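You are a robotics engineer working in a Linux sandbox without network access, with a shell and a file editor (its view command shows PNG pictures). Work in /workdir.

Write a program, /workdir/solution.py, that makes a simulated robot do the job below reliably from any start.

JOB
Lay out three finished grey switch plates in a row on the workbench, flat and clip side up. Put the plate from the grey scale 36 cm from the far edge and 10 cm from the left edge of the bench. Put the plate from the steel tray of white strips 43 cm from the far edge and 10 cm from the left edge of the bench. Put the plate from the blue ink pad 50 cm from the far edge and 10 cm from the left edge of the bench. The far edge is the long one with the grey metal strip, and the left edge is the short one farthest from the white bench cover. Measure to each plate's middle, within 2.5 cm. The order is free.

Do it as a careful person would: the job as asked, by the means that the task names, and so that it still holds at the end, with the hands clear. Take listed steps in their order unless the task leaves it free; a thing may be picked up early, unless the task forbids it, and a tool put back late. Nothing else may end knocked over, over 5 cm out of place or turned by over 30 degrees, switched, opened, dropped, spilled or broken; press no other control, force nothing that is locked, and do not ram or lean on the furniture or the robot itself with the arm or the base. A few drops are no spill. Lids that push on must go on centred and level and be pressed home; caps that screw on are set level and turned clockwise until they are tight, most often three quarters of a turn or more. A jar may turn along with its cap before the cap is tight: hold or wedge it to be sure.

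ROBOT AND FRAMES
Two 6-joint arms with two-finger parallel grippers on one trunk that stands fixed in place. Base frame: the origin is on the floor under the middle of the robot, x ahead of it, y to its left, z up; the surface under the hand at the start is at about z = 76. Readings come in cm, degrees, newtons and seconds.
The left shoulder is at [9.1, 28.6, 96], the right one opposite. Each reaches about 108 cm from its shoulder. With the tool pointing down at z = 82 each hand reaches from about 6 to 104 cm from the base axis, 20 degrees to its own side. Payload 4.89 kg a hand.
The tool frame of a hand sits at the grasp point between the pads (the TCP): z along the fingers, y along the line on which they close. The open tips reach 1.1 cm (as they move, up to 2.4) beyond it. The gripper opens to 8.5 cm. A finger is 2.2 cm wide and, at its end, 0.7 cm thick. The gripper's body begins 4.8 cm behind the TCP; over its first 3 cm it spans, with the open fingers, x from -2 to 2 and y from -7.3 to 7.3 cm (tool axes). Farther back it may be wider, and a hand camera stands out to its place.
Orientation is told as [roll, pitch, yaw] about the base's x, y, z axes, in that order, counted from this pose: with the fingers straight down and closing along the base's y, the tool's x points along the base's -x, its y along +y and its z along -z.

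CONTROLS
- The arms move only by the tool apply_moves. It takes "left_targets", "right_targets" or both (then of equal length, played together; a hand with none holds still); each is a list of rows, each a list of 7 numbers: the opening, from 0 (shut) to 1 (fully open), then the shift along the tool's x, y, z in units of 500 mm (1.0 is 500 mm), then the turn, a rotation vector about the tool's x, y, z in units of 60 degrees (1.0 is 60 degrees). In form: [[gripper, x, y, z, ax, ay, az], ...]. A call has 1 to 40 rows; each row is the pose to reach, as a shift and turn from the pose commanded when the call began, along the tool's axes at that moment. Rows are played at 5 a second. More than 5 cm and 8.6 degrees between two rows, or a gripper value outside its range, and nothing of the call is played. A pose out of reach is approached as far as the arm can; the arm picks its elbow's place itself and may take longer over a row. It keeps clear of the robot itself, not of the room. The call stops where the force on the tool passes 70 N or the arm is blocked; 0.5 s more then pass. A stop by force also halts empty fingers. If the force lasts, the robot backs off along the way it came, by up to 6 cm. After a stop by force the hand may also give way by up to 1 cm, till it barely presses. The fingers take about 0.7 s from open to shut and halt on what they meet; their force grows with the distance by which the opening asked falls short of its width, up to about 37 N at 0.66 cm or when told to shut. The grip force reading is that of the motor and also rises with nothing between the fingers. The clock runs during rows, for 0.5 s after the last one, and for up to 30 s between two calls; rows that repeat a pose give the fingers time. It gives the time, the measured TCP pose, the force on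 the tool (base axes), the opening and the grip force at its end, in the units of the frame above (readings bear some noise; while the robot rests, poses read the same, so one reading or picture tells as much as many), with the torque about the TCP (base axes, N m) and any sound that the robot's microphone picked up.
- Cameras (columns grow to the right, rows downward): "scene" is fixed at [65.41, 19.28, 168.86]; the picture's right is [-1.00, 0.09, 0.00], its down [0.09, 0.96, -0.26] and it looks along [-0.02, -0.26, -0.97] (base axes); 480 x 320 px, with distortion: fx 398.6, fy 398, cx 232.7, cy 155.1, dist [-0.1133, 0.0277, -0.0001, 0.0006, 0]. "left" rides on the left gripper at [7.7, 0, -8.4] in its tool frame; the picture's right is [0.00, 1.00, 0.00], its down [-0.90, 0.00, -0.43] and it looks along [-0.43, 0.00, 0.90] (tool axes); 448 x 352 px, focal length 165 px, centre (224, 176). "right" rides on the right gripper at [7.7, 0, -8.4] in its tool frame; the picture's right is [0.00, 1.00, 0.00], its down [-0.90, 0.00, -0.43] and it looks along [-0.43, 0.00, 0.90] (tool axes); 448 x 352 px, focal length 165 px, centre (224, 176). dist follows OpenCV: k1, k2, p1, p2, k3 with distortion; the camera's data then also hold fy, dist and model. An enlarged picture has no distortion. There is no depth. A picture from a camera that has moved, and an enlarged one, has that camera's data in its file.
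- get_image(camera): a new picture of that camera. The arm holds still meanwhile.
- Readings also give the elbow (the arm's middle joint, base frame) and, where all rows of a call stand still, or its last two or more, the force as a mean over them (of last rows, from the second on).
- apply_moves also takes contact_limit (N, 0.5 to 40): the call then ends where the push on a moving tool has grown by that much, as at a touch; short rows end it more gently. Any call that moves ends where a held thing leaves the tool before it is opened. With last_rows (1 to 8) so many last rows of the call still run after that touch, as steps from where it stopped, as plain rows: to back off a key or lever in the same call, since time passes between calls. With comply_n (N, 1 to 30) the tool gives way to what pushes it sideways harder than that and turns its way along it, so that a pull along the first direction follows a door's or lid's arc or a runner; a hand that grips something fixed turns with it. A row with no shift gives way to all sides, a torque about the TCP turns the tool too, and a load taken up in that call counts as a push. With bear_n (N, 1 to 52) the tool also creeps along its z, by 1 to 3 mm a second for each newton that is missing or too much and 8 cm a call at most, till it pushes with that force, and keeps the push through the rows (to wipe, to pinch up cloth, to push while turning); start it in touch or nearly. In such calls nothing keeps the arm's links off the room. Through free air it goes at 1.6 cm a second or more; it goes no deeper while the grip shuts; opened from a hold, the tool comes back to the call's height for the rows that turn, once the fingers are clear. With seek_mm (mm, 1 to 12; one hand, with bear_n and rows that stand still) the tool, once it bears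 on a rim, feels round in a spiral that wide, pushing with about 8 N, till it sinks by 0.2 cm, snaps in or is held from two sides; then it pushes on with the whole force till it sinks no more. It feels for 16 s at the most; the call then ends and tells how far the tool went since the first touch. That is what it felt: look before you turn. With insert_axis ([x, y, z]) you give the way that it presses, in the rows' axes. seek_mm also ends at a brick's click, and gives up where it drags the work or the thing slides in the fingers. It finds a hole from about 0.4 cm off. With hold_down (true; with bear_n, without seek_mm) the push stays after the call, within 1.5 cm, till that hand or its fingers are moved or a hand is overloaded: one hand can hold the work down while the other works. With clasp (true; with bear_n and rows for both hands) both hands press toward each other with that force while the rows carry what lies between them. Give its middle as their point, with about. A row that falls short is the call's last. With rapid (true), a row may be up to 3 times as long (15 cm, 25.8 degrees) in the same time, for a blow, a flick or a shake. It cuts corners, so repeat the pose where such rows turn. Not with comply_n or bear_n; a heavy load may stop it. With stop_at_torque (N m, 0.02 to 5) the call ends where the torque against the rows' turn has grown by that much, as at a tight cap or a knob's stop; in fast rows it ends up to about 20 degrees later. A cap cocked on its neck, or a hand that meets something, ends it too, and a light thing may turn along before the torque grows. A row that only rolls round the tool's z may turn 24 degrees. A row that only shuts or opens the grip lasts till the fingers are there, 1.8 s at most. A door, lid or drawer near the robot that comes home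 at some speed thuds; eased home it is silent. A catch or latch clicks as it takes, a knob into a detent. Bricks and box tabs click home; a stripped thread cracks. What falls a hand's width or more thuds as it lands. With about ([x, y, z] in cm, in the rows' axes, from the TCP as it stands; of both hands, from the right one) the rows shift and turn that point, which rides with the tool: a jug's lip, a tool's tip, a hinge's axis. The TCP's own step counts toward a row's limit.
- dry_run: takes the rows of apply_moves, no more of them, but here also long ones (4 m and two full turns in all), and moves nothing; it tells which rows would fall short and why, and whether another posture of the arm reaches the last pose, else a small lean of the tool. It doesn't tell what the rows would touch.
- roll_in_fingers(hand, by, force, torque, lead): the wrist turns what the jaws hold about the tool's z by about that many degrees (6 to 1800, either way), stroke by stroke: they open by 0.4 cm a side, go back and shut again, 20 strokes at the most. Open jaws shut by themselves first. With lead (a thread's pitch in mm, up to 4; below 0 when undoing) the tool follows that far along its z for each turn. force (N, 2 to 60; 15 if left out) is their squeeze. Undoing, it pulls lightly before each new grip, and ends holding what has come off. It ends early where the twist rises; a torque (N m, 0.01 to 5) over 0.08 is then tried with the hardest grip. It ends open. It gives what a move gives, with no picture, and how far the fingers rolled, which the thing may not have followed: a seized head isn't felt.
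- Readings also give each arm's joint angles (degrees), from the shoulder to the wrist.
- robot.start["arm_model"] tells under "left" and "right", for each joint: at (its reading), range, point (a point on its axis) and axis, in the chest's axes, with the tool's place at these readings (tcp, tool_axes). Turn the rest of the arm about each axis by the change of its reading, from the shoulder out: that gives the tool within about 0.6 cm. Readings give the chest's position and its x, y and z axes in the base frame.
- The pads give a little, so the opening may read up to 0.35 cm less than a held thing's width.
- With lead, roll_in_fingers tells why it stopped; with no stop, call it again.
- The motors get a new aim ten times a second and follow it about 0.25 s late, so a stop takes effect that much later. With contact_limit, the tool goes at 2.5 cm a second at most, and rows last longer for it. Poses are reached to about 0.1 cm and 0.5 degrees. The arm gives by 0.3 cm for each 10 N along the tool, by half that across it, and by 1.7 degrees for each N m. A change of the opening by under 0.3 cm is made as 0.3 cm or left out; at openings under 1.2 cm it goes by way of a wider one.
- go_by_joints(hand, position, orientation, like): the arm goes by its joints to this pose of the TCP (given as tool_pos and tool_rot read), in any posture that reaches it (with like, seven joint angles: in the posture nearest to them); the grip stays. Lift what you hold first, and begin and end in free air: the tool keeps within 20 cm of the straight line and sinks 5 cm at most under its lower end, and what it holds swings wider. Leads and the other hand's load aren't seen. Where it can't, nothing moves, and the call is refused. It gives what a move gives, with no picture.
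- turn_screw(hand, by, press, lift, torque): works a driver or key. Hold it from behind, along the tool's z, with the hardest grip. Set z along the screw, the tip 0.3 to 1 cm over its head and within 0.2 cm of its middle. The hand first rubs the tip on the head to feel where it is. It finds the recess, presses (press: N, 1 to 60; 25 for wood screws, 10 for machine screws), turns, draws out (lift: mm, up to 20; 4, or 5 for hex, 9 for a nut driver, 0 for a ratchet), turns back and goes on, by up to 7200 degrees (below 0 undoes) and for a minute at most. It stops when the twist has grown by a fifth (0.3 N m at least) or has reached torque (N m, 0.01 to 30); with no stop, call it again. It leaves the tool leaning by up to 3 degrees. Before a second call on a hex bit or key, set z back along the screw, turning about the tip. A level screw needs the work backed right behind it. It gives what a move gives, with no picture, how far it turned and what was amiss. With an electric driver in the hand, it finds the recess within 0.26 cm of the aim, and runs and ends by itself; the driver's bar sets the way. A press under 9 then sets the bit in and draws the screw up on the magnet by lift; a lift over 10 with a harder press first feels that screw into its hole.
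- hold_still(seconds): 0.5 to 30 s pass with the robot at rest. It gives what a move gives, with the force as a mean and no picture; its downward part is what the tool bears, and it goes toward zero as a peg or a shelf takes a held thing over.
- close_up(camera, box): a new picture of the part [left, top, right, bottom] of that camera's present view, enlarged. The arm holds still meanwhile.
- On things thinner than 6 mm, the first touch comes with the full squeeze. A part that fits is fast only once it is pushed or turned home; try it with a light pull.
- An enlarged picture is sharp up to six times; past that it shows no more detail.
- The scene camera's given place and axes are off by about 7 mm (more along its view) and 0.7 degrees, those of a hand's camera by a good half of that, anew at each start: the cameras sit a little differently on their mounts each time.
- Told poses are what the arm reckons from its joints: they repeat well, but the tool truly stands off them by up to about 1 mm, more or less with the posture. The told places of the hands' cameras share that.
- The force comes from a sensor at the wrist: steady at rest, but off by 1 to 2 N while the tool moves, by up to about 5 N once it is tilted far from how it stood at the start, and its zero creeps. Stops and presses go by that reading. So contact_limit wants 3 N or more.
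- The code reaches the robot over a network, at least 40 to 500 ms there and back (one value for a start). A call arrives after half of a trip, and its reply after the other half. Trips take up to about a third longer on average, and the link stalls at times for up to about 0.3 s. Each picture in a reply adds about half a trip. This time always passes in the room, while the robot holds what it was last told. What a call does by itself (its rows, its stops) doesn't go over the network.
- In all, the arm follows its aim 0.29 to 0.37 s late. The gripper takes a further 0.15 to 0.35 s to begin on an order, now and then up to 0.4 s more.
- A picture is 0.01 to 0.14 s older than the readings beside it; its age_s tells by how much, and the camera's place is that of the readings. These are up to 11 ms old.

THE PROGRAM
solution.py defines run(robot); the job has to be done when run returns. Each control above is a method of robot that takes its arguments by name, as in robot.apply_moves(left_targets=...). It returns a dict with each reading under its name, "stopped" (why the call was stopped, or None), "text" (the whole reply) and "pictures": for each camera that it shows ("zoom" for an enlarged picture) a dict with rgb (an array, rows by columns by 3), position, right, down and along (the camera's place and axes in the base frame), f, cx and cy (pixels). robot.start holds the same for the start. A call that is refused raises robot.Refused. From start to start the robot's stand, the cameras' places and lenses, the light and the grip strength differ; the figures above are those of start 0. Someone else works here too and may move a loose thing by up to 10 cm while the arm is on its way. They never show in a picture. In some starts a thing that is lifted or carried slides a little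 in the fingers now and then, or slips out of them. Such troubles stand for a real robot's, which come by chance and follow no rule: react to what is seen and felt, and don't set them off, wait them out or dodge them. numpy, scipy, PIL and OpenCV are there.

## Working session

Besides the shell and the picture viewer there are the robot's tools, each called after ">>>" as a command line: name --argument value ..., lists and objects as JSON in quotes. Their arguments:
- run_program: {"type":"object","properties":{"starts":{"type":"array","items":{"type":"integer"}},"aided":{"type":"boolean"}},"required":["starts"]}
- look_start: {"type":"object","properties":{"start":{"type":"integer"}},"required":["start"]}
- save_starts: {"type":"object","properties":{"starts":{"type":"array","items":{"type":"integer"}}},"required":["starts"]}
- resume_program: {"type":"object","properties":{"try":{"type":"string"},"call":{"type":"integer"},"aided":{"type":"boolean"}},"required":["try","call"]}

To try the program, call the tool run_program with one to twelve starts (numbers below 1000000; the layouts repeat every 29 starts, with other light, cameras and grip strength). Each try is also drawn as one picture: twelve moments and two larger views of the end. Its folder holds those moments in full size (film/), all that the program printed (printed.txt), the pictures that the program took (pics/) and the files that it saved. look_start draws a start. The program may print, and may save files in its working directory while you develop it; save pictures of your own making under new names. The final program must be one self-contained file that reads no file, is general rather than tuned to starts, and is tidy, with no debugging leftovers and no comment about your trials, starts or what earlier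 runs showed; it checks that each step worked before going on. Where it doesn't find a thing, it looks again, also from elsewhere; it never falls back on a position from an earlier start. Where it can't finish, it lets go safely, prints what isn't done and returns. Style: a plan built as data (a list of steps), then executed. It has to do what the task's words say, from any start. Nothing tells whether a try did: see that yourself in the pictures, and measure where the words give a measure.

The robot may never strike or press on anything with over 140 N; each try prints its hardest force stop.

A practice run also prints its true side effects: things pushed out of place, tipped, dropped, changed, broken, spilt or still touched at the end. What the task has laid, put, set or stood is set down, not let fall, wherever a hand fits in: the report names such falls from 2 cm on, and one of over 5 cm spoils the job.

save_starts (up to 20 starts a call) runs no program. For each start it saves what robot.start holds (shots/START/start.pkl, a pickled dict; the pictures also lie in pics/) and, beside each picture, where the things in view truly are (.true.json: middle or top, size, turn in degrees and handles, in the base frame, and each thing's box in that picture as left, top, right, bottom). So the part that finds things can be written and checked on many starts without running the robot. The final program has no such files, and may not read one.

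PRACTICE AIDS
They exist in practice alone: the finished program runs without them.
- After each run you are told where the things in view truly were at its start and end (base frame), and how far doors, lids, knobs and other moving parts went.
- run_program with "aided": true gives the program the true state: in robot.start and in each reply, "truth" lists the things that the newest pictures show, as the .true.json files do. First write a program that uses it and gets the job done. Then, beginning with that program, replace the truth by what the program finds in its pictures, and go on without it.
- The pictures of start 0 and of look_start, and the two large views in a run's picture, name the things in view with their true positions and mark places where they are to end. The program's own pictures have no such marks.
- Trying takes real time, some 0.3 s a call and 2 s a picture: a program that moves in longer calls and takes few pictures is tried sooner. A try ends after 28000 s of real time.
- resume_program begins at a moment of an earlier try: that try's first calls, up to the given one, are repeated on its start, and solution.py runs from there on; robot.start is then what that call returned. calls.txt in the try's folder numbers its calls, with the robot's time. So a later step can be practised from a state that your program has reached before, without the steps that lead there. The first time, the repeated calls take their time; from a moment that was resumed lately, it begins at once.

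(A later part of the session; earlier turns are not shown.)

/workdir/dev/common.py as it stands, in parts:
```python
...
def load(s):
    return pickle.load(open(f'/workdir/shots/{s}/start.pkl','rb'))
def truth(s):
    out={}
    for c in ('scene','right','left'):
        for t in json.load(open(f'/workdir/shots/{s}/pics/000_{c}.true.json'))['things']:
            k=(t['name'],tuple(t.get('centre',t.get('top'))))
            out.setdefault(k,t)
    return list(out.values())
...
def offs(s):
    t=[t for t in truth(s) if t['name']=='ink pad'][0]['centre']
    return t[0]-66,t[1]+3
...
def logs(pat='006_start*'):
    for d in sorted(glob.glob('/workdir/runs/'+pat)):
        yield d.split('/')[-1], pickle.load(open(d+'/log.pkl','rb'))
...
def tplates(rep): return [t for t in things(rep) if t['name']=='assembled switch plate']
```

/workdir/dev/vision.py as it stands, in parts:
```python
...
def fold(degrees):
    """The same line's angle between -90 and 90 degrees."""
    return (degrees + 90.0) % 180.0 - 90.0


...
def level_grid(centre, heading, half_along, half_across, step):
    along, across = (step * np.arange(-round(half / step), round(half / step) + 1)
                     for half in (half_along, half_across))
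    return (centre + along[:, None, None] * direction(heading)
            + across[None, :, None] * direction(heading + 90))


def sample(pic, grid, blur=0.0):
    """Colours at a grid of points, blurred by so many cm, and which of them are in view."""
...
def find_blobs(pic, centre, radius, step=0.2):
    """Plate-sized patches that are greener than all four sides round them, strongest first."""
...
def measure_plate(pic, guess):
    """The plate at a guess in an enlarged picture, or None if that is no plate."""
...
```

```bash
cd /workdir && python3 - <<'E'
import pickle,sys
sys.path.insert(0,'dev')
from common import *
s=load(0)
print(s.keys())
print(s['text'][:1500])
print({k:(v if k!='rgb' else v.shape) for k,v in s['pictures']['scene'].items()})
print({k:(v if k!='rgb' else v.shape) for k,v in s['pictures']['left'].items()})
for t in truth(0): print(t['name'],t.get('centre'),t.get('size'),t.get('yaw'),t.get('foot_top_z'))
for i in range(12):
    s=load(i); print(i,s['left_tool_pos'],s['left_tool_rot'],s['right_tool_pos'],s['pictures']['scene']['position'].round(1),offs(i))
E
python3 --version
```

```text
dict_keys(['stopped', 'text', 'time_s', 'left_tool_pos', 'left_tool_rot', 'left_ft_force', 'left_moment', 'left_opening', 'left_gripper_force', 'left_joint angles', 'left_elbow', 'right_tool_pos', 'right_tool_rot', 'right_ft_force', 'right_moment', 'right_opening', 'right_gripper_force', 'right_joint angles', 'right_elbow', 'chest position', 'chest axes', 'pictures', 'arm_model'])
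time_s: 0.0
left_tool_pos: [60.99, 40.97, 102.7]
left_tool_rot: [0.0, 0.0, 0.0]
left_ft_force: [0.0, 0.0, 0.0]
left_moment: [0.0, 0.0, 0.0]
left_opening: 8.53
left_gripper_force: 0.2
left_joint angles: [-13.0, 7.8, 0.0, 98.8, 106.7, 90.0, -13.0]
left_elbow: [11.81, 42.61, 138.09]
right_tool_pos: [53.69, -15.82, 99.76]
right_tool_rot: [0.0, 0.1, 0.2]
right_ft_force: [0.0, 0.0, 0.0]
right_moment: [0.0, 0.0, 0.0]
right_opening: 8.53
right_gripper_force: 0.0
right_joint angles: [14.5, 8.4, 0.0, 102.7, 111.0, 90.0, 14.3]
right_elbow: [11.8, -39.8, 137.99]
chest position: [0.0, -0.01, 96.0]
chest axes: [[1.0, 0.0, 0.0], [0.0, 1.0, 0.0], [0.0, 0.0, 1.0]]
{'position': array([ 65.41,  19.28, 168.86]), 'right': array([-0.9961,  0.0883,  0.    ]), 'down': array([ 0.0853,  0.9625, -0.2575]), 'along': array([-0.0227, -0.2565, -0.9663]), 'f': 398.6, 'cx': 232.7, 'cy': 155.1, 'fy': 398.0, 'dist': array([-1.133e-01,  2.770e-02, -1.000e-04,  6.000e-04,  0.000e+00]), 'model': 'radial', 'age_s': 0.041, 'rgb': (320, 480, 3)}
{'position': array([ 53.39,  41.  , 111.12]), 'right': array([-7.0e-04,  1.0e+00,  1.5e-03]), 'down': array([ 0.9026, -0.    ,  0.4304]), 'along': array([ 0.4304,  0.0017, -0.9026]), 'f': 165.1, 'cx': 224.0, 'cy': 176.0, 'age_s': 0.035, 'rgb': (352, 448, 3)}
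assembled switch plate [91.2, 10.0, 78.0] [3.7, 1.7, 0.5] 90.0 [77.8, 78.3]
workbench None [186.0, 50.0] 90.0 None
assembled switch plate [69.6, -3.0, 77.6] [3.7, 1.7, 0.5] 90.0 [77.4, 77.9]
assembled switch plate [41.0, 5.0, 77.8] [3.7, 1.7, 0.5] 90.0 [77.6, 78.1]
white plastic strip [48.8, 2.8, 77.0] [1.7, 22.0, 1.2] 180.0 [76.4, 77.6]
ink pad [66.0, -3.0, 76.8] [11.0, 14.4, 1.6] 90.0 [76.0, 77.6]
white plastic strip [46.4, 2.5, 77.0] [1.7, 22.0, 1.2] 180.0 [76.4, 77.6]
fitted contact clip [69.6, -2.4, 77.7] [1.4, 0.8, 0.3] 90.0 [77.6, 77.8]
white plastic strip [44.0, 2.8, 77.0] [1.7, 22.0, 1.2] 180.0 [76.4, 77.6]
white plastic strip [41.6, 2.5, 77.0] [1.7, 22.0, 1.2] 180.0 [76.4, 77.6]
white plastic strip [39.2, 2.8, 77.0] [1.7, 22.0, 1.2] 180.0 [76.4, 77.6]
fitted contact clip [41.0, 5.6, 77.9] [1.4, 0.8, 0.3] 90.0 [77.8, 78.0]
steel tray [41.0, 5.0, 77.2] [20.0, 31.0, 2.4] 180.0 [76.0, 78.4]
white plastic strip [36.8, 2.5, 77.0] [1.7, 22.0, 1.2] 180.0 [76.4, 77.6]
white plastic strip [34.4, 2.8, 77.0] [1.7, 22.0, 1.2] 180.0 [76.4, 77.6]
metal scoop [40.0, -45.0, 78.1] [21.9, 7.5, 4.1] 90.0 [76.0, 80.1]
0 [60.99, 40.97, 102.7] [0.0, 0.0, 0.0] [53.69, -15.82, 99.76] [ 65.4  19.3 168.9] (0.0, 0.0)
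1 [63.16, 38.96, 103.0] [0.0, 0.1, 0.0] [54.49, -13.03, 100.69] [ 48.4  23.1 169.1] (-5.0, -5.0)
2 [64.91, 26.22, 97.72] [0.0, 0.0, 0.1] [53.86, -15.69, 106.37] [ 74.1   7.1 168.2] (0.0, -5.0)
3 [58.52, 33.88, 96.49] [-0.1, 0.0, -0.1] [54.16, -14.29, 96.59] [ 76.7  -7.7 165.7] (0.0, 0.0)
4 [52.86, 30.17, 100.08] [0.0, 0.0, 0.0] [53.73, -15.78, 102.41] [ 74.2   3.  167.4] (-5.0, -5.0)
5 [69.56, 30.48, 101.56] [0.0, 0.0, 0.0] [66.87, -24.62, 100.98] [ 42.8   5.2 166. ] (0.0, -5.0)
6 [49.98, 37.13, 106.69] [0.0, 0.0, 0.0] [60.79, -17.96, 100.74] [ 75.8   4.2 169.5] (0.0, 0.0)
7 [65.38, 26.42, 106.28] [0.0, 0.0, 0.0] [52.98, -18.32, 104.03] [ 57.6  -4.8 168.4] (-5.0, -5.0)
8 [71.12, 37.29, 98.59] [0.0, 0.0, 0.0] [67.48, -25.84, 100.83] [ 82.9  -1.2 167.2] (0.0, -5.0)
9 [59.5, 30.29, 101.5] [0.0, 0.0, 0.0] [52.54, -19.6, 105.64] [ 64.7  10.6 168.8] (0.0, 0.0)
10 [67.2, 28.34, 105.43] [0.0, 0.0, 0.0] [68.83, -16.2, 97.64] [ 21.6  10.1 197.7] (-5.0, -5.0)
11 [54.38, 26.91, 103.7] [0.0, 0.0, 0.0] [62.95, -28.72, 101.76] [ 39.6  -8.5 165. ] (0.0, -5.0)
Python 3.13.15
```

```bash
cd /workdir && head -12 runs/007_start16/calls.txt | cut -c1-300; grep -rh -i "reach\|fall short" runs/*/printed.txt | cut -c1-400 | head; python3 - <<'E'
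import pickle,sys
sys.path.insert(0,'dev')
from common import *
s=load(0)
for j in s['arm_model']['left']['joints'] if isinstance(s['arm_model']['left'],dict) and 'joints' in s['arm_model']['left'] else [s['arm_model']['left']]: print(j)
for n,L in logs('006*'):
    out=[]
    for k,r in L:
        pass
    t=open('/workdir/runs/'+n+'/notes.txt').read().split('\n')
    print(n,[ ' '.join(l.split()[2:5]) for l in t if l.startswith('feel')])
E
cat runs/007_start16/pics/005_zoom.json
```

```text
1 2.8 s apply_moves
2 6.0 s apply_moves
3 6.1 s get_image
4 6.3 s close_up
5 9.8 s apply_moves
6 9.9 s get_image
7 10.1 s close_up
8 12.6 s apply_moves
9 12.7 s get_image
10 12.9 s close_up
11 15.1 s apply_moves
12 15.3 s get_image
{'stopped': None, 'text': 'left hand would fall short: row 1, 5, 6 (row 1: joint 3 at its end (1 is at the shoulder); short by 0.7 cm and 0.0 degrees; another posture of the arm reaches the last pose)', 'left hand would fall short': 'row 1, 5, 6 (row 1: joint 3 at its end (1 is at the shoulder); short by 0.7 cm and 0.0 degrees; another posture of the arm reaches the last pose)', 'pictures': {}}
{'stopped': None, 'text': 'left hand would fall short: row 1 (row 1: joint 3 at its end (1 is at the shoulder); short by 0.7 cm and 0.0 degrees; no clear posture reaches the last pose from here; it does with the tool turned by [0.0, -30.0, 0.0] degrees about the base axes)', 'left hand would fall short': 'row 1 (row 1: joint 3 at its end (1 is at the shoulder); short by 0.7 cm and 0.0 degrees; no 
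{'stopped': None, 'text': 'every row is in reach', 'every row is in reach': '', 'pictures': {}}
{'at': [-13.04, 7.8, 0.0, 98.81, 106.65, 90.0, -13.05], 'range': [[-170.0, 170.0], [-95.0, 112.0], [0.0, 0.0], [2.0, 164.0], [-66.0, 273.0], [-170.0, 170.0], [-175.0, 175.0]], 'point': [[6.0, 42.0, 0.0], [9.11, 28.56, 0.0], [9.11, 28.56, 0.0], [11.78, 42.62, 42.11], [48.37, 51.1, 30.9], [51.24, 38.73, 30.9], [60.99, 40.98, 20.91]], 'axis': [[0.0, 0.0, -1.0], [-0.2257, 0.9742, 0.0], [0.0, 0.0, 0.0], [-0.2257, 0.9742, 0.0], [0.2257, -0.9742, 0.0], [0.9742, 0.2257, 0.0006], [-0.0006, -0.0002, 1.0]], 'slides': [False, False, False, False, False, False, False], 'tcp': [61.0, 40.99, 6.7], 'tool_axes': [[-1.0, 0.0001, -0.0006], [0.0001, 1.0, 0.0002], [0.0006, 0.0002, -1.0]]}
006_start11 ['[90.96, 4.98, 79.9]', '[40.98, -0.03, 79.6]', '[69.61, -8.05, 79.39]']
006_start13 ['[86.23, 5.04, 79.76]', '[36.0, -0.06, 79.57]', '[64.6, -8.0, 79.35]']
006_start14 ['[90.97, 4.99, 79.87]', '[41.05, -0.04, 79.56]', '[69.61, -8.04, 79.4]']
006_start15 ['[91.13, 10.0, 79.8]', '[40.98, 4.98, 79.59]', '[69.56, -3.03, 79.36]']
006_start17 ['[90.91, 4.99, 79.91]', '[41.03, -0.02, 79.58]', '[69.61, -8.02, 79.38]']
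006_start4 ['[86.27, 4.96, 79.8]', '[36.02, -0.0, 79.59]', '[64.63, -8.0, 79.4]']
006_start5 ['[90.97, 5.03, 79.88]', '[41.03, -0.0, 79.56]', '[69.61, -8.0, 79.36]', '[62.22, 6.68, 78.0]']
006_start6 ['[91.16, 10.03, 79.81]', '[40.92, 5.03, 79.57]', '[69.58, -3.02, 79.36]']
006_start7 ['[86.23, 4.99, 79.82]', '[36.04, -0.07, 79.59]', '[64.61, -8.02, 79.39]']
006_start8 ['[90.99, 5.0, 79.88]', '[40.97, -0.06, 79.58]', '[62.7, 8.32, 77.98]', '[69.64, -8.0, 79.37]']
{"position": [59.21, -2.52, 93.0], "right": [0.707, 0.7072, -0.0012], "down": [0.6387, -0.6376, 0.4306], "along": [0.3038, -0.3052, -0.9025], "f": 660.4, "cx": 228.0, "cy": 168.0, "age_s": 0.027}
```

```bash
cd /workdir/dev && cat > t_head.py <<'E'
from common import *
import vision as V
np.set_printoptions(precision=2,suppress=True,linewidth=190)
def square_up(pic, plate):
    def sharpness(heading):
        rgb = V.sample(pic, V.level_grid(plate.top, heading, 1.6, 1.1, 0.04), 0.04)[0]
        return (np.diff(rgb.mean(0), axis=0) ** 2).sum()
    return max(plate.heading + np.arange(-8, 8.1, 1), key=sharpness)
for n,L in logs('006*'):
    D=dict(L[::-1]); a=[];b2=[]
    for k in ('scale','tray','ink'):
      for kk in ('over','high','put'):
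        p=D[k+kk+'z']['pictures']['zoom']
        t=min(tplates(D[k+kk]),key=lambda t:np.linalg.norm(t['centre']-p['position']-(16 if kk!='high' else 22)*p['along'])); c=np.array([*t['centre'][:2],t['foot_top_z'][1]])
        B=V.find_blobs(dict(D[k+kk]['pictures']['left'],on_hand=1),c,4)
        if not B: print('none',n,k,kk); continue
        f=V.measure_plate(p,B[0])
        if f is None: print('None',n,k,kk); continue
        a.append(V.fold(f.heading-t['yaw'])); b2.append(V.fold(square_up(p,f)-t['yaw']))
    print(n,np.array(a),np.array(b2))
E
python3 t_head.py
```

```text
006_start11 [0. 0. 0. 4. 4. 0. 2. 0. 0.] [ 0.  0. -1.  0.  0.  0.  0.  0.  0.]
006_start13 [0. 0. 0. 2. 2. 0. 0. 0. 0.] [0. 0. 0. 0. 0. 0. 0. 0. 0.]
006_start14 [2. 0. 2. 2. 4. 0. 0. 2. 0.] [1. 0. 0. 0. 0. 0. 0. 0. 0.]
006_start15 [0. 2. 2. 2. 6. 2. 0. 0. 2.] [0. 0. 0. 1. 1. 1. 0. 0. 1.]
006_start17 [0. 0. 2. 4. 4. 2. 0. 0. 0.] [1. 0. 0. 0. 0. 0. 0. 0. 0.]
006_start4 [0. 0. 0. 4. 2. 0. 0. 0. 0.] [0. 0. 0. 0. 0. 0. 0. 0. 0.]
006_start5 [0. 0. 0. 0. 2. 0. 0. 2. 0.] [ 0.  0.  0.  0.  0. -1.  0.  0.  0.]
006_start6 [ 0.  0.  0.  2.  4.  1.  0. -2.  0.] [ 0.  0.  0.  0.  0. -1.  0.  0.  0.]
006_start7 [0. 0. 2. 2. 0. 0. 0. 2. 0.] [0. 0. 0. 0. 0. 0. 0. 0. 0.]
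006_start8 [0. 0. 0. 0. 0. 0. 0. 0. 0.] [2. 0. 0. 0. 0. 0. 0. 0. 0.]
```

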